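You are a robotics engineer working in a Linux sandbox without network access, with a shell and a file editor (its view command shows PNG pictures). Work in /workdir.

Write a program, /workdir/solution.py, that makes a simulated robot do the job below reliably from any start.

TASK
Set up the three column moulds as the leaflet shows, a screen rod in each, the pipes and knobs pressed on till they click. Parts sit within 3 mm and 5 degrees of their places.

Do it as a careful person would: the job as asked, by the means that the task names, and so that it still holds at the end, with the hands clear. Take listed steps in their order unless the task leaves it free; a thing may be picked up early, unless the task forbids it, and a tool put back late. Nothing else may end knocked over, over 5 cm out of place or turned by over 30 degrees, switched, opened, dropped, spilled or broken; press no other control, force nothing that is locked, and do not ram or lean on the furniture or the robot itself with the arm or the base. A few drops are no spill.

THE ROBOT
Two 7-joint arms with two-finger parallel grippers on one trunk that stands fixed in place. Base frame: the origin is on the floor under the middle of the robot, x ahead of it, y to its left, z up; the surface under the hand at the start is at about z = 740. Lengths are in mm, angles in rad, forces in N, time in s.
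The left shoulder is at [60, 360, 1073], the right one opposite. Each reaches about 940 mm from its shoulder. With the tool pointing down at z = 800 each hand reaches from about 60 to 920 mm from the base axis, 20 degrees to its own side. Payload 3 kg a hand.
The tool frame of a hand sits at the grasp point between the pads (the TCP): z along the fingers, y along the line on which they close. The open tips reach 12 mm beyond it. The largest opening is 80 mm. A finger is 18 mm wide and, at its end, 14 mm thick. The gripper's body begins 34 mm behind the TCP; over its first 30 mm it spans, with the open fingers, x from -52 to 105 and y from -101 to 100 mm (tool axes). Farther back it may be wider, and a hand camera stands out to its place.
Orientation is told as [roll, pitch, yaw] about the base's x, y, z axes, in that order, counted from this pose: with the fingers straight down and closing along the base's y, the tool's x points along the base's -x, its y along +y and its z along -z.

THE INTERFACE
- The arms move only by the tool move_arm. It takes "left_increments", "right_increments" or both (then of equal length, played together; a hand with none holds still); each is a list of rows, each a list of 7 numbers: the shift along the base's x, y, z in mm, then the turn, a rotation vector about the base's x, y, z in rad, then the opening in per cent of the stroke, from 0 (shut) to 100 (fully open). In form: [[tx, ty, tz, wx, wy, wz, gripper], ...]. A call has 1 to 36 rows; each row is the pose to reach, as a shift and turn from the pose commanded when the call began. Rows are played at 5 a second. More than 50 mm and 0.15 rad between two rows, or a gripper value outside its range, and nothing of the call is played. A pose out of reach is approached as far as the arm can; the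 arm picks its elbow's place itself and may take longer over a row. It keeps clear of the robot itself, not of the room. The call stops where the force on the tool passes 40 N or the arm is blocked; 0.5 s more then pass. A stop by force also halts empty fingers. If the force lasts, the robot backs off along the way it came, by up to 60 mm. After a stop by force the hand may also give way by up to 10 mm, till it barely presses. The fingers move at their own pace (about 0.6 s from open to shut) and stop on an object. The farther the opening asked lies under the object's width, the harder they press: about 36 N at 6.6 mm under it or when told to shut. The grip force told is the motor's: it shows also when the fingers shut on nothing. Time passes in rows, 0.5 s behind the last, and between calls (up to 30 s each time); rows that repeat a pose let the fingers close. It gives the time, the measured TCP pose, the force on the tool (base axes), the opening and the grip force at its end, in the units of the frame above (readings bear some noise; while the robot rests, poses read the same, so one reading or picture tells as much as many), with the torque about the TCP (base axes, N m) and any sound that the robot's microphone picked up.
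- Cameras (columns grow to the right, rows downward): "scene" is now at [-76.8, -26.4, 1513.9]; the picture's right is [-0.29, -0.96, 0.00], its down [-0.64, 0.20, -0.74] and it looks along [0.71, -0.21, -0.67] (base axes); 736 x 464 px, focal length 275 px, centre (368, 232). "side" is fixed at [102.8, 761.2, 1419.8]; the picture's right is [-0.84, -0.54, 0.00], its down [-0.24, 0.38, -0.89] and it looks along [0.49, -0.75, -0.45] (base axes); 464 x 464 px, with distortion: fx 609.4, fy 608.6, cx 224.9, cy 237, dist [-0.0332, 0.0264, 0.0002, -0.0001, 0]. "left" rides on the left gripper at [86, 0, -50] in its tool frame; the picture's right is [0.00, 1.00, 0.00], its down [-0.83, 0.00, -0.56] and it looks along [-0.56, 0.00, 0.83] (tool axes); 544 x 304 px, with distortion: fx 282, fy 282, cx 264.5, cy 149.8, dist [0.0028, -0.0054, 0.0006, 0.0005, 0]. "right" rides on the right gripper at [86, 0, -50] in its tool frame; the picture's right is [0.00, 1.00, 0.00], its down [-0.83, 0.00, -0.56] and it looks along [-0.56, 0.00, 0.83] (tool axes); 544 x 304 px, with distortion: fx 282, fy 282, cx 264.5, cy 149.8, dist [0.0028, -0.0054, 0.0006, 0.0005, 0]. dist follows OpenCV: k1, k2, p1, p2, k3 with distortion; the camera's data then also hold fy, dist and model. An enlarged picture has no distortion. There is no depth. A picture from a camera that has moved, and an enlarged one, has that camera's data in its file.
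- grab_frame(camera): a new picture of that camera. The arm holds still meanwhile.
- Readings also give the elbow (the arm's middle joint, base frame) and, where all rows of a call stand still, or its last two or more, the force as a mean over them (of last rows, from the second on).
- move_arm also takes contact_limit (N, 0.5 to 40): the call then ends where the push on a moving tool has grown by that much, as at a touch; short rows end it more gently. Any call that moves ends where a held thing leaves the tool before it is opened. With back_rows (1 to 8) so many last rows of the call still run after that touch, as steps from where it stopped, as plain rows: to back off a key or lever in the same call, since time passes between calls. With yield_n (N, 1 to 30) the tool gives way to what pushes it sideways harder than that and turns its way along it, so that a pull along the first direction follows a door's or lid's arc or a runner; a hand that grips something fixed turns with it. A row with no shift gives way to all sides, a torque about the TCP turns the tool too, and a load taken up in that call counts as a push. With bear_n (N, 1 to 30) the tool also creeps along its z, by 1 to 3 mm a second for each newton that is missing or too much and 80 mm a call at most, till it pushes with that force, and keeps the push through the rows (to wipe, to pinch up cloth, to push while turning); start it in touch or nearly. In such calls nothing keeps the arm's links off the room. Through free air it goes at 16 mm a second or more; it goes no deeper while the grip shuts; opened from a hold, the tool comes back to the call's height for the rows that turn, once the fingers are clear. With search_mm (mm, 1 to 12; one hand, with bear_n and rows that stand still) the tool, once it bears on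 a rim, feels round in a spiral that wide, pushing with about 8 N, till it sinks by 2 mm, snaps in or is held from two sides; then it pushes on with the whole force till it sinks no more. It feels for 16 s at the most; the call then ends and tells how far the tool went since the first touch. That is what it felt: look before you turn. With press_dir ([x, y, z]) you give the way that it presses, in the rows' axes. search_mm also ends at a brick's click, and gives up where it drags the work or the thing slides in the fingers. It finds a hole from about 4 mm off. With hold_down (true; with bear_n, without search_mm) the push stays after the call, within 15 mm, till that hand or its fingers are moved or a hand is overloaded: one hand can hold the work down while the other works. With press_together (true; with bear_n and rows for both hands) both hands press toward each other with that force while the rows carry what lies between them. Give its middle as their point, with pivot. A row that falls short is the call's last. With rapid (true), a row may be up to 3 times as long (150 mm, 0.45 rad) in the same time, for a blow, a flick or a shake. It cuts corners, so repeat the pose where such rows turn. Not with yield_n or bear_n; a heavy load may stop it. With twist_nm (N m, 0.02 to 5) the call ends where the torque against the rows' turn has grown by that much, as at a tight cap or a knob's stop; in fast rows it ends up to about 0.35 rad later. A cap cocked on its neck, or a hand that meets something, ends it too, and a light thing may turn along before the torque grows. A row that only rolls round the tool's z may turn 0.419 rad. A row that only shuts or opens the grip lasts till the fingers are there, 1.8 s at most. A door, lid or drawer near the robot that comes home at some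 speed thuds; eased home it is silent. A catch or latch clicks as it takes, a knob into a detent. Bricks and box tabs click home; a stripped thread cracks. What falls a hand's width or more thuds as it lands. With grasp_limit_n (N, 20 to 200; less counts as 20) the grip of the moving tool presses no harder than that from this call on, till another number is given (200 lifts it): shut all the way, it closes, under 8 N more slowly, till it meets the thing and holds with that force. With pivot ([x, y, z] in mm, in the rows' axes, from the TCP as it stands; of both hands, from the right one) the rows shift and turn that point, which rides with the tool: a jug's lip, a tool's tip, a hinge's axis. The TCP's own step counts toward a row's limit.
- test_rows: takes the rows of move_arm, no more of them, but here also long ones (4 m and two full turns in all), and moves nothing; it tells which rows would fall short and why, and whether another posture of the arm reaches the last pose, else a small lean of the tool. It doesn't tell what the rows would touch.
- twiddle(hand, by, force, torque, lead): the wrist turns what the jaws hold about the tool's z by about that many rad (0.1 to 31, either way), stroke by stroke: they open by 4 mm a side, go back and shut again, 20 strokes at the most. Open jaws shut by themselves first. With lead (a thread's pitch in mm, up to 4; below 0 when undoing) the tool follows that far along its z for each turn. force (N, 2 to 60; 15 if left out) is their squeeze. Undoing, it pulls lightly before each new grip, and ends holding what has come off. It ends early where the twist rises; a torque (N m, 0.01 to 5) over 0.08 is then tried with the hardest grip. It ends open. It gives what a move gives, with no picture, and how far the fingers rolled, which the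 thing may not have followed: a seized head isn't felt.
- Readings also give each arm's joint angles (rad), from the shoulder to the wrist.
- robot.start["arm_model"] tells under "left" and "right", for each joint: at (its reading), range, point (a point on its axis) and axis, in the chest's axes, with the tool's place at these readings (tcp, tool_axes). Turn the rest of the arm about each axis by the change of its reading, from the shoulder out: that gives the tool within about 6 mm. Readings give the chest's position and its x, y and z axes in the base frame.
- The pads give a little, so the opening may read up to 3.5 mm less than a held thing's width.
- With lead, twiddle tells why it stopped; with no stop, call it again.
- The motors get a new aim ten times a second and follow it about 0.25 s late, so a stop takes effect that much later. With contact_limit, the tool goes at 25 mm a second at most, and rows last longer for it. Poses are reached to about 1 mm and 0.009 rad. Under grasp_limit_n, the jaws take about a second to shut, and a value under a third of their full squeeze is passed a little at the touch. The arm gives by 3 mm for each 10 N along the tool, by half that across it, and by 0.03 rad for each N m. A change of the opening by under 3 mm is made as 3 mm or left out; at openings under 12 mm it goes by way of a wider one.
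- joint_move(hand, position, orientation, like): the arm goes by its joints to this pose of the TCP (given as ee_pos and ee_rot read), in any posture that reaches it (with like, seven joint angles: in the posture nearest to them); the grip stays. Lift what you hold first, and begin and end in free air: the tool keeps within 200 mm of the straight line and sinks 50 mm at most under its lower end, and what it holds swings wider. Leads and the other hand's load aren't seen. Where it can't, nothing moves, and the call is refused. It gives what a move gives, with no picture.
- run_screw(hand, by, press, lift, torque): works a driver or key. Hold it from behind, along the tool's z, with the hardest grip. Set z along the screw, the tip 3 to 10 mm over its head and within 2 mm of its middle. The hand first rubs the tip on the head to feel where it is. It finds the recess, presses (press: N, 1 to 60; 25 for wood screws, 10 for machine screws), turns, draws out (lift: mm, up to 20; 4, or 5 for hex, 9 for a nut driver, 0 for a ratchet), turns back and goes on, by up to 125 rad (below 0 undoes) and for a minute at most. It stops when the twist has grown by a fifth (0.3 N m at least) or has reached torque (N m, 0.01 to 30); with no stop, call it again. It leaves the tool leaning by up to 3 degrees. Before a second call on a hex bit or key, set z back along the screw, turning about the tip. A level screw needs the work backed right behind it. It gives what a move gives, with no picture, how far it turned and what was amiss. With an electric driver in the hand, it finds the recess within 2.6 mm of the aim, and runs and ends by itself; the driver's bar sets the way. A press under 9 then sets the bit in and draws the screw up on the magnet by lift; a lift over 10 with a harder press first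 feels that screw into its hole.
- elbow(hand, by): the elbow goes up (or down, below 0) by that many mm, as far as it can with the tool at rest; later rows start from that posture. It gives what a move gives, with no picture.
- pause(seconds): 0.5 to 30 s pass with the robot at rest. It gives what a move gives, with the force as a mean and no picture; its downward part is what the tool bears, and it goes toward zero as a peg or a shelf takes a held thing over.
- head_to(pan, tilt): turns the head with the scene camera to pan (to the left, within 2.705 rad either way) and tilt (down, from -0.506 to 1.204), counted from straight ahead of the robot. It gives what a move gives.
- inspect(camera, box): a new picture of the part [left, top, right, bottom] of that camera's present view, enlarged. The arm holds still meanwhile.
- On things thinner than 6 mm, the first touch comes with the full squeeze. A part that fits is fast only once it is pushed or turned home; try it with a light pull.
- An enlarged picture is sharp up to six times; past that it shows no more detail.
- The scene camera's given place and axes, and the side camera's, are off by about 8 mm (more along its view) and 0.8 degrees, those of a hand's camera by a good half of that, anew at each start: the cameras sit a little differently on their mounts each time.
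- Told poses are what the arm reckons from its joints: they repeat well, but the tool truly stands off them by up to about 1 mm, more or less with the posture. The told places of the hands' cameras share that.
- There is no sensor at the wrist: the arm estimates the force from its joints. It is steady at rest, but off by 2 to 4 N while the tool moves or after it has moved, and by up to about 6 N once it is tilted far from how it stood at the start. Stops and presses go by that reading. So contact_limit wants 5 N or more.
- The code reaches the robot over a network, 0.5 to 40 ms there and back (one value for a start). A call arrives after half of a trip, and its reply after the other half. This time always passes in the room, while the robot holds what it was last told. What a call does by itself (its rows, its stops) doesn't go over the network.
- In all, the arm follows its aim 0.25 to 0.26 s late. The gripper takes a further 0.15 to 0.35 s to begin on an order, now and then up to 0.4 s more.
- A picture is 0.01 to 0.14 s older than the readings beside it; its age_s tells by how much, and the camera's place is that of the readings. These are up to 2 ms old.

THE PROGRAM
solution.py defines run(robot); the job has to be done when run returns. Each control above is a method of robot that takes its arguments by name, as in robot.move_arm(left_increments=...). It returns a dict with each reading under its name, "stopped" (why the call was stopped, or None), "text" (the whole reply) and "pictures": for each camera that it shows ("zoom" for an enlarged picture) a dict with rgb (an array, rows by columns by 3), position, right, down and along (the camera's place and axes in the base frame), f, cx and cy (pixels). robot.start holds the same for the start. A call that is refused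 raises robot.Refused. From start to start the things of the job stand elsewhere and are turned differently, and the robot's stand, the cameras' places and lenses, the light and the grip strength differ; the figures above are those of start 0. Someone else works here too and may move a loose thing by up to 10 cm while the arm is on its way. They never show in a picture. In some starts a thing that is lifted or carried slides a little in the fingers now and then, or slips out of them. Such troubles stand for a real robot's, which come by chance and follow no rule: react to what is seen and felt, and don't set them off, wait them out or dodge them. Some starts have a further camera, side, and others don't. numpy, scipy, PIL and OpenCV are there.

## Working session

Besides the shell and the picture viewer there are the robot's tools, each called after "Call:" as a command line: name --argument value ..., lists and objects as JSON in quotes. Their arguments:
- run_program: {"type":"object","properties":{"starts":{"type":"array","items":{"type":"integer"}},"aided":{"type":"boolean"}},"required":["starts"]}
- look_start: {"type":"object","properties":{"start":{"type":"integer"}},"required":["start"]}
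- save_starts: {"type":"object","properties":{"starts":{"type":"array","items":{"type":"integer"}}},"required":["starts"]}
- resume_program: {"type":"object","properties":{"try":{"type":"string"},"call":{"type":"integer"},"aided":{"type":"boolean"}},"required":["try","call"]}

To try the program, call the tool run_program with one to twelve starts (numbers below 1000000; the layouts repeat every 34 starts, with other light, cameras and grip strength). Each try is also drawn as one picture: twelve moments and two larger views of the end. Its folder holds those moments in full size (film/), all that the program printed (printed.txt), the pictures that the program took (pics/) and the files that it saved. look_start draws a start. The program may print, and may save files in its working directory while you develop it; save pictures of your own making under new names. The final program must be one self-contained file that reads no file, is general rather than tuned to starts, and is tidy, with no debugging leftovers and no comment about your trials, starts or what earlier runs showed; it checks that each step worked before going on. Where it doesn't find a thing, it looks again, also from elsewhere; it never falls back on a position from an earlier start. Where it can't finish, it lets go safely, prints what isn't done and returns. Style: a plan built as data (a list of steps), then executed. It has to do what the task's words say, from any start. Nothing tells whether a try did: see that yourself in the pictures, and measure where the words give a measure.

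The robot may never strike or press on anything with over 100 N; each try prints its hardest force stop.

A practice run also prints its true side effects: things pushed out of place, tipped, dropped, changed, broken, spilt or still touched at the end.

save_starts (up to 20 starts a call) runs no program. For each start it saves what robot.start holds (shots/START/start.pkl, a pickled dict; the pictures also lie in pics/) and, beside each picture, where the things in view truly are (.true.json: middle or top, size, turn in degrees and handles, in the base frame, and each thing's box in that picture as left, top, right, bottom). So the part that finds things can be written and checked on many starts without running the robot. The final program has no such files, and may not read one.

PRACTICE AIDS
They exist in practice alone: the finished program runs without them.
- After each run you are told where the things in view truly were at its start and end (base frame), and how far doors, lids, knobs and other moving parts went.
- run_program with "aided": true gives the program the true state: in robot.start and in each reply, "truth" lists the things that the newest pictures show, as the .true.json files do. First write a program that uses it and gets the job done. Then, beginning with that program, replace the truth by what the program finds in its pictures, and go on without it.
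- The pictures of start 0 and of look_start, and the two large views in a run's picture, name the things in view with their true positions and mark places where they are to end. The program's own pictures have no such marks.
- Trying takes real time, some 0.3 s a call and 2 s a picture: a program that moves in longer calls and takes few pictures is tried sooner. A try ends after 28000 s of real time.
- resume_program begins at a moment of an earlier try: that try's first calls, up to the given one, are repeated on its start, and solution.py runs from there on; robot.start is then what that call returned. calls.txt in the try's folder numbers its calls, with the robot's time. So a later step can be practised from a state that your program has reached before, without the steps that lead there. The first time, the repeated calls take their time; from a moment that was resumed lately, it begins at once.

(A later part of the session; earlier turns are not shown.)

```bash
cd /workdir; cat src/e_plan.py
```

```text
# ---------------------------------------------------------------- choosing grasps

# One carry: the part, taken at `source` by an arm whose tool has the pose `grip` in the part's
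# frame, and brought to `goal`, which is either its place or a free spot on the bench.
Leg = namedtuple("Leg", "cost arm thing hold grip source goal final")
LEANS = (0.0, 0.17, -0.17, 0.32, -0.32, 0.47, -0.47, 0.6, -0.6)
STEEP_LEANS = (0.67, 0.74, 0.82)
FINE_LEANS = sorted(np.arange(-0.8375, 0.85, 0.025), key=abs)
ROLLS = (0.0, 0.2, -0.2, 0.35, -0.35, 0.5, -0.5)
LEAN_COST, CARRY_COST, STEEPEST, NEAR_SEAT = 40.0, 45.0, 1.3, 170.0


def grip_of(hold, lean):
    """The tool's pose in a standing part's frame."""
    tips = 12 * np.cos(lean) + 9 * abs(np.sin(lean))
    middle = shift(0, hold.y, hold.low + tips) @ spin(z=hold.yaw)
    return middle @ tool_pose(np.sign(lean) * hold.short, 0, 0, lean=lean)


def fallen_grips(part):
    """Yields the ways to take a fallen part so that leaning the hand turns it toward upright."""
    shape, poses = part.shape, [part.pose]
    if shape is PIPE:
        poses.append(part.pose @ shift(z=shape.height) @ spin(y=np.pi))
    upside_down = tilt_of(part.pose) > 3.0
    for pose, hold, roll in product(poses, shape.waists, ROUND[::4] if upside_down else ROLLS):
        heading, tilt = np.arctan2(pose[1, 2], pose[0, 2]), tilt_of(pose)
        pose = shift(*place_of(pose)) @ spin(z=heading) @ spin(y=tilt) @ spin(z=roll)
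        up = pose[2, :3] * (1, 0, 1)
        for lean, yaw in product(np.radians(range(-56, 57, 7)), (0, np.pi)):
            grip = shift(z=hold.low + 12) @ spin(y=-tilt) @ tool_pose(0, 0, 0, yaw, lean)
            lift = lift_off_bench(pose @ grip, opening_of(hold))
            grip = shift(*lift * up / (up @ up)) @ grip
            if (lift < (14 if upside_down else 8.5)
                    and box_gap(apply(inv(grip), shape.cloud), BODY) > 3):
                cost = LEAN_COST * tilt_of(pose @ grip @ DOWN) + 1.5 * lift
                yield cost + 15 * shape.waists.index(hold), pose, grip, hold


def opening_of(hold):
    return min(hold.width + 2 * hold.gap, WIDEST)


def cheapest(legs):
    return min(filter(None, legs), key=lambda leg: leg.cost, default=None)


class Planner:
    """Finds the next carry that brings a part to its place, or nearer to it.

    For a part in a tight corner it tries more leans and higher holds, and leaves less room.
    """

    def __init__(self, bench, arms, tight=False):
        self.bench, self.arms, self.tight = bench, arms, tight
        self.least_gap = 0.1 if tight else 2.5

    def stance(self, arm, turns, pose, hold, grip, cloud, other_end=None):
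        """The cost of the best way to hold a part at a pose, and the pose turned to suit it."""
        if norm(place_of(pose) - arm.shoulder) > STRETCH + FLANGE + 100:
            return None
        options = []
        for turn in turns:
            turned = pose @ spin(z=turn)
            tool = turned @ grip
            slack, (yaw, off) = arm.slack(tool), arm.yaw(tool)
            outward = yaw - np.arctan2(*(tool[:3, 3] - arm.shoulder)[1::-1])
            swing = 0.0 if other_end is None else yaw - arm.yaw(other_end @ grip)[0]
            if slack > 1.5 and off < YAW_PLAY and not self.bench.blocks(tool):
                strain = 0.4 * max(25 - slack, 0) + 15 * ramp(arm.bend(tool), 0.35, 0.1)
                options.append((strain + 2 * abs(outward) + swing ** 2, turned))
        best, near = None, cloud[norm(cloud[:, :2] - pose[:2, 3], axis=1) < 400]
        for cost, turned in sorted(options, key=lambda option: option[0]):
            if best and cost > best[0]:
                break
            gap = arm.clearance(turned @ grip, opening_of(hold), near)
            cost += 0.04 * (FAR - gap) ** 2 + 4 * max(8 - gap, 0)
            if gap > self.least_gap and (best is None or cost < best[0]):
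                best = cost, turned
        return best

    def puts(self, shape, seat):
        """The ways to hold a part in its place, the best first."""
        cloud, legs = self.bench.cloud(), []
        holds = [hold for hold in shape.holds if hold.final]
        for lean, arm, hold in product(LEANS, self.arms, holds):
            grip = grip_of(hold, lean)
            put = self.stance(arm, shape.turns, seat, hold, grip, cloud)
            if put:
                cost = put[0] + LEAN_COST * abs(lean) + 3 * holds.index(hold)
                legs.append(Leg(cost, arm, None, hold, grip, None, put[1], True))
        return sorted(legs, key=lambda leg: leg.cost)

    def direct(self, thing, pose, puts):
        """The best carry from a pose on the bench straight to the part's place."""
        cloud, best = self.bench.cloud([thing]), None
        for put in puts:
            if best and put.cost > best.cost:
                break
            take = self.stance(put.arm, thing.shape.turns, pose, put.hold, put.grip, cloud,
                               put.goal)
            if take:
                leg = put._replace(cost=put.cost + take[0], thing=thing, source=take[1])
                best = cheapest([best, leg])
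        return best

    def takes(self, thing, cloud):
        """The ways to pick a part up at all, the best first."""
        shape, legs = thing.shape, []
        if thing.fallen():
            turns, ways = [0.0], fallen_grips(thing)
        else:
            turns, leans, holds = shape.turns, LEANS + STEEP_LEANS, shape.holds
            if self.tight:
                leans = FINE_LEANS
                holds = [hold._replace(gap=7, low=hold.low + 2) for hold in holds]
            ways = [(LEAN_COST * abs(lean) + hold.short, thing.pose, grip_of(hold, lean), hold)
                    for lean, hold in product(leans, holds)]
        for (cost, pose, grip, hold), arm in product(ways, self.arms):
            cost += 10 * self.arms.index(arm)
            if legs and not thing.fallen() and cost > cheapest(legs).cost + 15:
                continue
            take = self.stance(arm, turns, pose, hold, grip, cloud)
            if take:
                legs.append(Leg(cost + take[0], arm, thing, hold, grip, take[1], None, False))
        return sorted(legs, key=lambda leg: leg.cost)

    def spots(self, thing, tilt, cloud):
        """Free poses on the bench for a part at a tilt, the near and roomy ones first."""
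        bench, shape, found = self.bench, thing.shape, []
        foot = apply(shape.lie(tilt), shape.cloud[::max(1, len(shape.cloud) // 80)]) * (1, 1, 0)
        if shape.round:
            foot = np.vstack([foot, circle(norm(foot, axis=1).max(), 0)])
        others, clutter = cKDTree(cloud[:, :2]), cKDTree(bench.clutter[:, :2])
        yaws = [0.0] if shape.round else np.radians([0, 30, -30, 60, -60, 90])
        for x, y, yaw in product(XS[::12], YS[::12], yaws):
            pose = shift(x, y, BENCH) @ spin(z=yaw)
            points = apply(pose, foot)
            if bench.holds(points, 20).all():
                room = min(tree.query(points[:, :2], distance_upper_bound=110)[0].min() - margin
                           for tree, margin in ((others, 0), (clutter, 25)))
                if room > 20:
                    way = 0.1 * distance(pose, thing.pose) + 10 * abs(yaw)
                    found.append((way - min(room, 70), pose))
        return [pose for _, pose in sorted(found, key=lambda pair: pair[0])]

    def landings(self, take, tilt, spots, cloud):
        """Yields carries that leave a part at one of some spots, as low as the hand allows."""
        lie = take.thing.shape.lie(tilt)
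        lie = shift(z=lift_off_bench(shift(z=BENCH) @ lie @ take.grip, opening_of(take.hold))) @ lie
        for k, spot in enumerate(spots):
            turns = take.thing.shape.turns
            if take.thing.fallen() and tilt == tilt_of(take.thing.pose):
                # A lying part is raised most easily when its top points to the shoulder.
                inward = np.arctan2(*(take.arm.shoulder - place_of(spot))[1::-1])
                turns = inward + np.linspace(-0.6, 0.6, 7)
            put = self.stance(take.arm, turns, spot, take.hold, lie @ take.grip, cloud,
                              take.source @ inv(lie))
            if put:
                cost = take.cost + put[0] + 0.03 * distance(spot, take.source)
                yield k, take._replace(cost=CARRY_COST + cost, goal=put[1] @ lie)

    def relay(self, thing, worth):
        """The best carry to a free spot, given what it costs to go on from each spot."""
        cloud, legs, onward = self.bench.cloud([thing]), [], {}
        tilt = tilt_of(thing.pose) * thing.fallen()
        spots = self.spots(thing, tilt, cloud)
        for take in self.takes(thing, cloud)[:6]:
            for k, leg in self.landings(take, tilt, spots, cloud):
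                if k not in onward:
                    onward[k] = worth(leg.goal)
                if onward[k] is not None:
                    legs.append(leg._replace(cost=leg.cost + onward[k]))
                if len(legs) >= 10:
                    break
            if legs:
                break
        return cheapest(legs)

    def tipping(self, part, takes, tilts):
        """The best carry that leaves a fallen part at one of some tilts."""
        cloud, options = self.bench.cloud([part]), []
        spots = {tilt: self.spots(part, tilt, cloud)[:60] for tilt in tilts}
        for take, tilt in product(takes, tilts):
            tool = shift(z=BENCH) @ part.shape.lie(tilt) @ take.grip
            lift, lean = lift_off_bench(tool, opening_of(take.hold)), tilt_of(tool @ DOWN)
            if lift < 9 and lean < STEEPEST:
                options.append((take.cost + 100 * tilt + 2 * lift + LEAN_COST * lean ** 2,
                                take, tilt))
        for _, take, tilt in sorted(options, key=lambda option: option[0])[:40]:
            legs = [leg for _, leg in islice(self.landings(take, tilt, spots[tilt], cloud), 6)]
            for leg in sorted(legs, key=lambda leg: leg.cost)[:2]:
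                if leg.arm.reaches([leg.source @ leg.grip, leg.goal @ leg.grip]):
                    return leg
        return None

    def righting(self, part):
        """The best carry that turns a fallen part upright, or else as near to that as can be."""
        shape, now = part.shape, tilt_of(part.pose)
        takes = self.takes(part, self.bench.cloud([part]))
        lower = [lie + over for lie in shape.lies for over in (0, 0.08)
                 if shape.sway < lie < now - 0.3]
        for tilts in (np.linspace(0, shape.sway, 4), lower, [now]):
            leg = self.tipping(part, takes, tilts)
            if leg:
                return leg
        return self.clear_way(part)

    def refuge(self, arm):
        """A free spot for the part that an arm holds."""
        part, cloud = Thing(arm.load.shape, arm.pose() @ arm.held), self.bench.cloud()
        take = Leg(0.0, arm, part, arm.hold, inv(arm.held), part.pose, None, False)
        tilt = tilt_of(part.pose) * part.fallen()
        legs = self.landings(take, tilt, self.spots(part, tilt, cloud), cloud)
        best = cheapest(leg for _, leg in islice(legs, 10))
        if best is None:
            raise Stuck(f"there is no room to set the {part.shape.name} down")
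        return best.goal

    def clear_way(self, part):
        """The best carry that takes another loose part out of the way of this one."""
        others = [other for other in self.bench.loose() if other is not part]

        def gap(take, other, pose):
            return take.arm.clearance(take.source @ take.grip, opening_of(take.hold),
                                      apply(pose, other.shape.cloud))

        def blockers(take):
            return [other for other in others if gap(take, other, other.pose) <= self.least_gap]

        takes = sorted(self.takes(part, self.bench.cloud(self.bench.loose())),
                       key=lambda take: take.cost + CARRY_COST * len(blockers(take)))
        for take in takes[:4]:
            rest = take.cost + CARRY_COST * len(blockers(take))
            best = cheapest(self.relay(other, lambda spot: rest if gap(take, other, spot) > FAR - 1
                                       else None) for other in blockers(take))
            if best:
                return best
        return None

    def placing(self, parts, puts):
        """The best carry that takes one of some standing parts to its place, or nearer to it."""
        best = cheapest(self.direct(part, part.pose, puts) for part in parts)
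        if best and best.cost < puts[0].cost + CARRY_COST:
            return best
        for part in parts:
            def onward(spot):
                leg = self.direct(part, spot, puts)
                return leg and leg.cost

            best = cheapest([best, self.relay(part, onward)])
        return best or cheapest(self.clear_way(part) for part in parts)

    def shut_in(self, shape, seat):
        """The loose parts that a hand could no longer get at with a part in this seat."""
        now = self.bench.cloud(self.bench.loose())
        then = np.vstack([now, apply(seat, shape.cloud)])
        return [part for part in self.bench.loose() if distance(part.pose, seat) < NEAR_SEAT
                and not self.takes(part, then) and self.takes(part, now)]

    def next_leg(self, shape, seat):
        puts, footprint = self.puts(shape, seat), cKDTree(apply(seat, shape.cloud)[:, :2])

        def gap(part):
            return footprint.query(part.cloud()[:, :2])[0].min()

        def take_away(part):
            return self.relay(part, lambda spot: 0 if distance(spot, seat) > NEAR_SEAT else None)

        nearest, parts = min(self.bench.loose(), key=gap, default=None), self.bench.loose(shape)
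        if nearest and (not puts or gap(nearest) < 3):
            return take_away(nearest)
        standing, leg = [part for part in parts if not part.fallen()], None
        for part in self.shut_in(shape, seat):
            leg = leg or (self.placing([part], puts) if part in standing
                          else take_away(part) or self.clear_way(part))
        leg = leg or self.placing(standing, puts)
        for part in filter(Thing.fallen, parts):
            leg = leg or self.righting(part)
        return leg
```

```bash
cd /workdir; cat src/f_job.py
```

```text
# ---------------------------------------------------------------- the job

# A step sets one part at `y` along the base, with its foot `seat` above the base's foot. The part
# slides in over the last `entry` mm, round or into its `guide`; it is let go `drop` above its
# seat, after being pressed on if it `snaps`.
Step = namedtuple("Step", "shape y seat entry guide drop snaps")
PLAN = ([Step(BUNG, y, 8, 10, BASE, 0, False) for y in SOCKETS]
        + [Step(PIPE, y, 30, 12, BUNG, 0, True) for y in SOCKETS]
        + [Step(YOKE, 0, 90, 50, PIPE, 5, False)]
        + [Step(ROD, y, 42, 98, PIPE, 0, False) for y in SOCKETS]
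        + [Step(LID, y, 132, 52, PIPE, 0, False) for y in SOCKETS]
        + [Step(KNOB, y, 172, 12, LID, 0, True) for y in SOCKETS])

# Tool poses as x, y, z, yaw and lean: in the robot's frame to park and to find the base, and from
# the base's foot to calibrate a camera and to look over the bench.
PARKING = {"right": (500, -480, 1080), "left": (450, 430, 1100)}
LOOKOUTS = [(590, y, 1060) for y in (-320, -60, -580, 120)]
CLOSE_UPS = [(-25, -10, 220), (-35, -35, 230, 1.3), (-105, -10, 190, 0, -0.35),
             (-35, 15, 230, -1.3)]
SURVEY = [(-65, -250, 300), (-235, -270, 320), (-235, -10, 320), (-235, 250, 320),
          (-185, 430, 310), (-95, 220, 310)]
SECOND_SURVEY = [(-40, 290, 290, 0.5), (-130, 100, 270, 0.8), (-130, 0, 270, -0.8),
                 (-60, -330, 290, -0.5), (-330, -330, 300), (-330, -50, 300), (-330, 250, 300)]
INSPECTION = (-75, 0, 200)
LEFT_SURVEY = [(-225, 370, 310, -0.6), (-145, 350, 260, -1.2)]
IN_HAND = (1.2, 1.2, 3, 0.01, 0.06, 0.04)
# Where a part is aimed, along the hand's x and y, after each time that it would not go in.
RETRIES = ((0, 0), (1.2, 0), (-1.2, 0), (0, 0), (0, 1.2), (0, -1.2))
# The yoke's way over the pipes' rims: toward the robot, along the base, height and tilt.
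THREADING = ((6, 0, 7, 0.2), (6, 0, 1.5, 0.2), (-3.5, 0, 1.5, 0.2), (-3.5, 2, 1.5, 0.2),
             (-3.5, -2, 1.5, 0.2), (-3.5, 0, 1.5, 0.2), (-3, 0, -5, 0), (0, 0, -8, 0))
LINED_UP, ATTEMPTS = 3, 14


def sits(part, seat):
    off = norm(part.middle() - Thing(part.shape, seat).middle())
    return off < 3 and tilt_of(part.pose) < np.radians(5)


class Job:
    def __init__(self, robot):
        self.right, self.left = self.arms = Arm(robot, "right"), Arm(robot, "left")
        self.bench = self.origin = self.focus = None
        self.placed, self.clicked, self.rechecked, self.misses = {}, set(), set(), Counter()

    # -- getting to know the bench

    def park(self, arm):
        goal = tool_pose(*PARKING[arm.side])
        try:
            if not arm.is_at(goal):
                arm.travel(goal, self.bench)
        except Trouble:
            if not arm.cramped:
                raise
        if arm.cramped or arm.twist() > 0.3:
            arm.untwist(place_of(goal))

    def keep_posture(self, arm):
        if arm.cramped or arm.twist() > 0.95:
            self.park(arm)

    def look_from(self, arm, origin, station, points=None):
        goal = arm.within_reach(origin @ tool_pose(*station), 5)
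        self.keep_posture(arm)
        for _ in range(4 if self.bench else 0):
            if not arm.passes(goal, WIDEST, self.bench.cloud()):
                goal = arm.within_reach(shift(z=25) @ goal, 5)
        arm.travel(goal, self.bench, WIDEST)
        return arm.look(points)

    def find_base(self):
        for lookout in LOOKOUTS:
            self.right.travel(tool_pose(*lookout), None, WIDEST)
            view = self.right.look()
            for pose in candidates(view, BASE, [], most=3):
                trial = Thing(BASE, pose)
                fit([view], [trial], [], (10, 10, 8, 0, 0, 0.05), (12, 8, 5, 3, 2, 1.5))
                if view.match(trial, []).merit > 0.3:
                    return Thing(BASE, pose)
        raise Stuck("the base plate was not found")

    def survey(self):
        """Finds the base, calibrates the right camera on it, and finds all else on the bench."""
        self.park(self.left)
        self.park(self.right)
        base = self.find_base()
        self.origin = self.focus = shift(*place_of(base.pose))
        close = [self.look_from(self.right, self.origin, station, base.cloud())
                 for station in CLOSE_UPS]
        views = [self.look_from(self.right, self.origin, station) for station in SURVEY]
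        fit(close, [base], [], (10, 10, 0, 0, 0, 0.05), (12, 10, 8, 6, 4),
            camera_spread=(8, 8, 8, 0, 0, 0))
        fit(close + views, [base], [], (3, 3, 0, 0, 0, 0.02), (4, 3, 2, 1, 0.7, 0.5, 0.5),
            camera_spread=(4, 4, 4, 0.01, 0.01, 0.01))
        self.bench = Bench(base)
        self.bench.search(views, least=0.7)
        self.bench.find_edges(views)
        self.right.wall = self.bench.right_end()
        self.bench.search(views, least=0.5)
        views += self.search_bench()
        self.bench.map_clutter(views)

    def examine(self, *suspects):
        """Looks closely and from three sides at what may be a part, to tell how it lies."""
        arm, views = self.right, []
        cloud = np.vstack([suspect.cloud()[::9] for suspect in suspects])
        x, y, _ = middle = suspects[0].middle()
        origin = shift(x, y, max(cloud[:, 2].max() - 110, BENCH))
        outward = np.arctan2(*(middle - arm.shoulder)[1::-1])
        round_it = np.vstack([cloud + step for step in cuboid(*[(-22, 22)] * 3)])
        self.park(self.left)
        for turn in (-0.8, 0, 0.8):
            with suppress(Trouble):
                views.append(self.look_from(arm, origin @ spin(z=outward + turn), INSPECTION,
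                                            round_it))
        if views:
            self.bench.identify(views, list(suspects))

    def search_seats(self, within=np.inf):
        """Looks for missing parts in and over the open seats, where they may have dropped."""
        steps = [step for step in PLAN if step not in self.placed and self.guides(step)]
        for step in sorted(steps, key=lambda step: distance(self.seat(step), self.focus)):
            seat = self.seat(step)
            if self.bench.missing(step.shape) and distance(seat, self.focus) < within:
                self.examine(*(Thing(step.shape, shift(z=height) @ seat)
                               for height in np.linspace(0, step.entry, step.entry // 9 + 1)))

    def search_bench(self):
        """Looks from one station after another till the place of every part is known."""
        bench, views = self.bench, []
        stations = sorted(SURVEY, key=lambda station: distance(
            self.origin @ shift(station[0] + 130, station[1]), self.focus)) + SECOND_SURVEY
        for station in stations:
            if not any(map(bench.missing, KIT)):
                break
            self.park(self.left)
            try:
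                view = self.look_from(self.right, self.origin, station)
            except Trouble:
                continue
            views.append(view)
            bench.confirm([view], bench.loose())
            for shape in filter(bench.missing, KIT):
                for suspect in bench.suspects(view, shape)[:3]:
                    if bench.missing(shape) and bench.has_room(suspect):
                        self.examine(suspect)
        return views

    def find_missing(self):
        """Finds the parts that were moved or dropped, and counts those in their seats as placed."""
        self.search_seats(within=50)
        self.search_bench()
        self.search_seats()
        for step, part in product(PLAN, self.bench.loose()):
            if (part.shape is step.shape and step not in self.placed
                    and (step in self.clicked or not step.snaps) and sits(part, self.seat(step))):
                part.pose, part.seated, self.placed[step] = self.seat(step), True, part

    def recheck(self):
        """Looks over the bench from other sides, in case something was mistaken before."""
        self.park(self.left)
        views = []
        for station in SECOND_SURVEY:
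            with suppress(Trouble):
                views.append(self.look_from(self.right, self.origin, station))
        self.bench.confirm(views, self.bench.loose())
        self.bench.map_clutter(views)
        self.bench.blocked.clear()

    def calibrate_left(self):
        """Makes the left camera agree with what the right one has found."""
        views = [self.look_from(self.left, self.origin, station) for station in LEFT_SURVEY]
        things = [Thing(thing.shape, thing.pose) for thing in self.bench.things
                  if thing.shape in (BASE, BUNG, PIPE)]
        fit(views, things, things, (0.7, 0.7, 0.3, 0, 0, 0.003), (12, 10, 7, 5, 3, 2, 1.5, 1),
            camera_spread=(4, 4, 4, 0.01, 0.01, 0.01))

    # -- taking and setting down

    def sight(self, leg, things):
        """Makes sure that a part is still there, and tells the tool's pose for taking it."""
        bench, view = self.bench, leg.arm.look()
        known = len(bench.things)
        bench.confirm([view], things)
        match = view.match(leg.thing, bench.things)
        if leg.thing in bench.things and match.seen > 0.2 and match.share < 0.5:
            bench.things.remove(leg.thing)
        if len(bench.things) < known:
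            raise Trouble("a part is not where it was")
        return leg.thing.pose @ leg.grip

    def fetch(self, leg):
        arm, part, bench = leg.arm, leg.thing, self.bench
        part.pose = leg.source
        self.park(self.left if arm is self.right else self.right)
        if arm.camera.bench is None:
            self.calibrate_left()
        self.keep_posture(arm)
        bench.blocked.append(leg.source @ leg.grip)
        arm.travel(arm.cruising(leg.source @ leg.grip), bench, opening_of(leg.hold))
        grasp = self.sight(leg, bench.loose())
        room = arm.clearance(grasp, arm.opening, bench.cloud([part]))
        if room <= 0:
            raise Trouble(f"there is no room for the hand at the {part.shape.name}")
        gently = {"contact_limit": 15} if room < 10 else {}
        above = part.cloud()[:, 2].max() + 24 - arm.lowest(grasp)
        if above + 10 < arm.aim[2, 3] - grasp[2, 3]:
            arm.go(shift(z=above) @ grasp, **gently)
            grasp = self.sight(leg, [part])
        arm.nudge(shift(z=above) @ grasp, **gently)
        untouched = arm.lower(arm.pose()[2, 3] - grasp[2, 3])
        if untouched and norm(place_of(arm.pose()) - place_of(grasp)) > 1.5:
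            arm.nudge(grasp)
        if arm.pose()[2, 3] > grasp[2, 3] + 3:
            raise Trouble(f"the hand did not get down to the {part.shape.name}")
        arm.set_opening(0)
        bench.things.remove(part)
        if not arm.grips(leg.hold):
            arm.set_opening(opening_of(leg.hold))
            raise Trouble(f"the fingers missed the {part.shape.name}")
        bench.blocked.pop()
        held = inv(arm.pose()) @ grasp @ inv(leg.grip)
        held[1, 3] = inv(leg.grip)[1, 3]
        arm.load, arm.hold, arm.held = part, leg.hold, held

    def study_load(self, arm, view):
        """Measures how the part lies between the fingers, where it may have slid or swung."""
        shape, trials = arm.load.shape, []
        axes = shift(*place_of(view.tool)) @ spin(z=heading_of(view.tool))
        slides = np.arange(0, arm.leeway(), 6)
        for slips, enough in (([(0, 0)], 0.8), (product(slides, [0]), 0.6),
                              (product(slides, (-0.3, -0.15, 0.15, 0.3)), 0.5)):
            for slide, swing in slips:
                part = Thing(shape, axes @ spin(y=swing) @ shift(z=-slide) @ inv(axes)
                             @ view.tool @ arm.held)
                fit([view], [part], [], IN_HAND, (4, 3, 2.5, 1.5, 0.8, 0.5, 0.4), frame=axes)
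                match = view.match(part, [])
                trials.append((match.share - 0.008 * slide - 0.3 * abs(swing), match, part))
            _, match, part = max(trials, key=lambda trial: trial[0])
            if match.share > enough or match.seen < 0.2:
                break
        else:
            raise Trouble(f"the {shape.name} does not show between the fingers")
        arm.held = inv(view.tool) @ part.pose
        return part

    def let_go(self, arm, pose):
        part = arm.load
        arm.set_opening(opening_of(arm.hold))
        part.pose, arm.load = pose, None
        self.bench.things.append(part)
        clear = part.cloud()[:, 2].max() + 20 - arm.lowest(arm.aim)
        arm.go(arm.cruising(shift(z=clear) @ arm.aim))

    def set_down(self, arm, spot, doubtful=False):
        """Leaves a part on the bench; if there is doubt about how it then lies, it is examined."""
        part, hover = arm.load, shift(z=25 + min(arm.leeway(), 36)) @ spot @ inv(arm.held)
        arm.travel(arm.within_reach(hover), self.bench)
        with suppress(Trouble):
            self.study_load(arm, arm.look(apply(arm.pose() @ arm.held, part.shape.cloud)))
        arm.nudge(shift(z=12) @ spot @ inv(arm.held))
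        arm.lower(arm.load_above(spot) + 0.5)
        if arm.load_above(spot) > 6:
            raise Trouble(f"the {part.shape.name} touched something above the bench")
        self.let_go(arm, spot)
        if doubtful:
            self.focus = spot
            self.bench.things.remove(part)
            self.examine(part)

    # -- putting in place

    def seat(self, step):
        return self.bench.base.pose @ shift(0, step.y, step.seat)

    def guides(self, step):
        if step.guide is BASE:
            return [self.bench.base]
        return [thing for other, thing in self.placed.items() if other.shape is step.guide
                and (step.shape is YOKE or other.y == step.y)]

    def check_grip(self, arm, step, seat):
        """Makes sure that the part, as it now lies between the fingers, can still be put in."""
        tool = shift(z=step.drop) @ seat @ inv(arm.held)
        slid = place_of(inv(arm.held))[2] - place_of(grip_of(arm.hold, tilt_of(tool @ DOWN)))[2]
        if (tilt_of(arm.pose() @ arm.held) > 0.12 or step.snaps and slid > 6 or arm.slack(tool) < 0
                or arm.clearance(tool, opening_of(arm.hold), self.bench.cloud()) < 0.5):
            raise Trouble(f"the {step.shape.name} has shifted in the fingers")

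    def take_aim(self, arm, step, seat):
        """Looks at the part and its guides together, and tells where its seat truly is."""
        guides = [Thing(guide.shape, guide.pose) for guide in self.guides(step)]
        foot = step.shape.cloud[step.shape.cloud[:, 2] < 35]
        view = arm.look(np.vstack([apply(arm.pose() @ arm.held, foot),
                                   apply(shift(z=step.entry) @ seat, foot[foot[:, 2] < 5]),
                                   apply(seat @ shift(z=step.entry * (step.guide is PIPE)),
                                         circle(32, 0))]))
        part = self.study_load(arm, view)
        self.check_grip(arm, step, seat)
        others = [thing for thing in self.bench.things if thing not in self.guides(step)]
        fit([view], guides, [part, *guides, *others], (1.5, 1.5, 0.4, 0, 0, 0.002),
            (3, 2, 1.2, 0.7, 0.5, 0.4))
        enough = 0.5 if step.shape is YOKE else 0.75
        moves = [apply(new.pose @ inv(old.pose), place_of(seat)) - place_of(seat)
                 for new, old in zip(guides, self.guides(step))
                 if view.match(new, [part, *guides, *others]).share > enough]
        return shift(*np.mean(moves or [np.zeros(3)], axis=0)) @ seat

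    def line_up(self, arm, mouth):
        """Brings the part down to just above its mouth, taking out what the readings show amiss."""
        arm.nudge(shift(z=16) @ mouth @ inv(arm.held), contact_limit=12)
        for height in (10, 6, LINED_UP):
            arm.move(*place_of(mouth) + (0, 0, height) - place_of(arm.pose() @ arm.held),
                     contact_limit=12)

    def thread(self, arm, mouth):
        """Dips the yoke's near side past the pipes' rims and draws the pipes into its rings."""
        near = np.sign((arm.shoulder - place_of(mouth)) @ mouth[:3, 0])
        tool = shift(z=-LINED_UP) @ inv(mouth) @ arm.aim
        marks = [arm.aim] + [mouth @ shift(near * x, y, z) @ spin(y=near * tilt) @ tool
                             for x, y, z, tilt in THREADING]
        arm.play([pose for start, end in zip(marks, marks[1:])
                  for pose in arm.sweep(start, end, pace=2.5)[1:] + [end]], contact_limit=14)
        arm.check_load()
        return arm.load_above(mouth) < THREADING[-1][2] + 1.8

    def enter(self, arm, step, goal):
        """Lowers the part from its mouth to its seat; tells whether it went in."""
        if step.shape is not YOKE or self.thread(arm, shift(z=step.entry) @ goal):
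            arm.lower(arm.load_above(goal) - (step.drop or -1.5))
            if arm.load_above(goal) < step.drop + (5 if step.snaps else 2.5):
                return True
        arm.move(z=step.entry + 22 - arm.load_above(goal))
        return False

    def install(self, arm, step, seat):
        name = step.shape.name
        hover = step.entry + max(26, arm.leeway() + 10)
        arm.travel(arm.within_reach(shift(z=hover) @ seat @ inv(arm.held)), self.bench)
        arm.snapped = False
        for _ in range(4):
            goal = self.take_aim(arm, step, seat)
            aside = arm.aim[:3, :2] @ RETRIES[self.misses[step] % len(RETRIES)]
            self.line_up(arm, shift(*aside[:2], step.entry) @ goal)
            if self.enter(arm, step, goal):
                break
            self.misses[step] += 1
        else:
            raise Trouble(f"the {name} would not go in")
        if step.snaps:
            arm.press()
            if not arm.snapped:
                raise Trouble(f"the {name} did not click")
            self.clicked.add(step)
            arm.move(*(place_of(goal) - place_of(arm.pose() @ arm.held))[:2])
        part = arm.load
        self.let_go(arm, seat)
        self.check_seat(arm, part)
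        part.seated, self.placed[step] = True, part

    def check_seat(self, arm, part):
        """Looks whether a part sits in its place; if it does not seem to, it counts as missing."""
        view, trial = arm.look(part.cloud()), Thing(part.shape, part.pose)
        others = [thing for thing in self.bench.things if thing is not part]
        fit([view], [trial], others, (1.5, 1.5, 1, 0.02, 0.02, 0.01), (3, 2, 1.2, 0.7, 0.5))
        match = view.match(trial, others, metal=bool(part.shape.metal))
        if match.seen > 0.1 and not (match.share > 0.5 and sits(trial, part.pose)):
            self.bench.things.remove(part)
            raise Trouble(f"the {part.shape.name} does not show in its place")

    # -- working through the plan

    def free_hands(self):
        for arm in self.arms:
            self.keep_posture(arm)
            if arm.load:
                self.set_down(arm, Planner(self.bench, self.arms).refuge(arm), doubtful=True)

    def advance(self, step):
        """Makes the one carry that brings a step nearest to being done."""
        release = shift(z=step.drop) @ self.seat(step)
        leg = (Planner(self.bench, self.arms).next_leg(step.shape, release)
               or Planner(self.bench, self.arms, tight=True).next_leg(step.shape, release))
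        if leg is None:
            reason = f"no {step.shape.name} was found within reach"
            if step in self.rechecked:
                raise Stuck(reason)
            self.rechecked.add(step)
            self.recheck()
            raise Trouble(reason)
        try:
            self.fetch(leg)
            if leg.final:
                self.install(leg.arm, step, shift(z=-step.drop) @ leg.goal)
            else:
                self.set_down(leg.arm, leg.goal, doubtful=leg.thing.fallen())
        except Trouble:
            self.focus = leg.arm.pose()
            raise

    def perform(self, step):
        for _ in range(ATTEMPTS):
            try:
                self.free_hands()
                self.find_missing()
                if step not in self.placed:
                    self.advance(step)
            except Trouble as trouble:
                print(f"Trying again, as {trouble}.")
            if step in self.placed:
                return
        raise Stuck(f"the {step.shape.name} could not be put in its place")

    def withdraw(self):
        """Sets down what is still held and takes the hands away."""
        for arm in self.arms:
            with suppress(Trouble, Stuck):
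                self.free_hands()
            with suppress(Trouble):
                if arm.load:
                    arm.lower(arm.lowest(arm.pose()) - BENCH)
                    self.let_go(arm, arm.pose() @ arm.held)
            with suppress(Trouble):
                self.park(arm)


def run(robot):
    job = Job(robot)
    try:
        job.survey()
        for step in PLAN:
            job.perform(step)
    except (Trouble, Stuck) as reason:
        print(f"Giving up, as {reason}.")
    job.withdraw()
    for step in PLAN:
        if step not in job.placed:
            print(f"Not done: the {step.shape.name} at {step.y:+.0f} mm along the base.")
```

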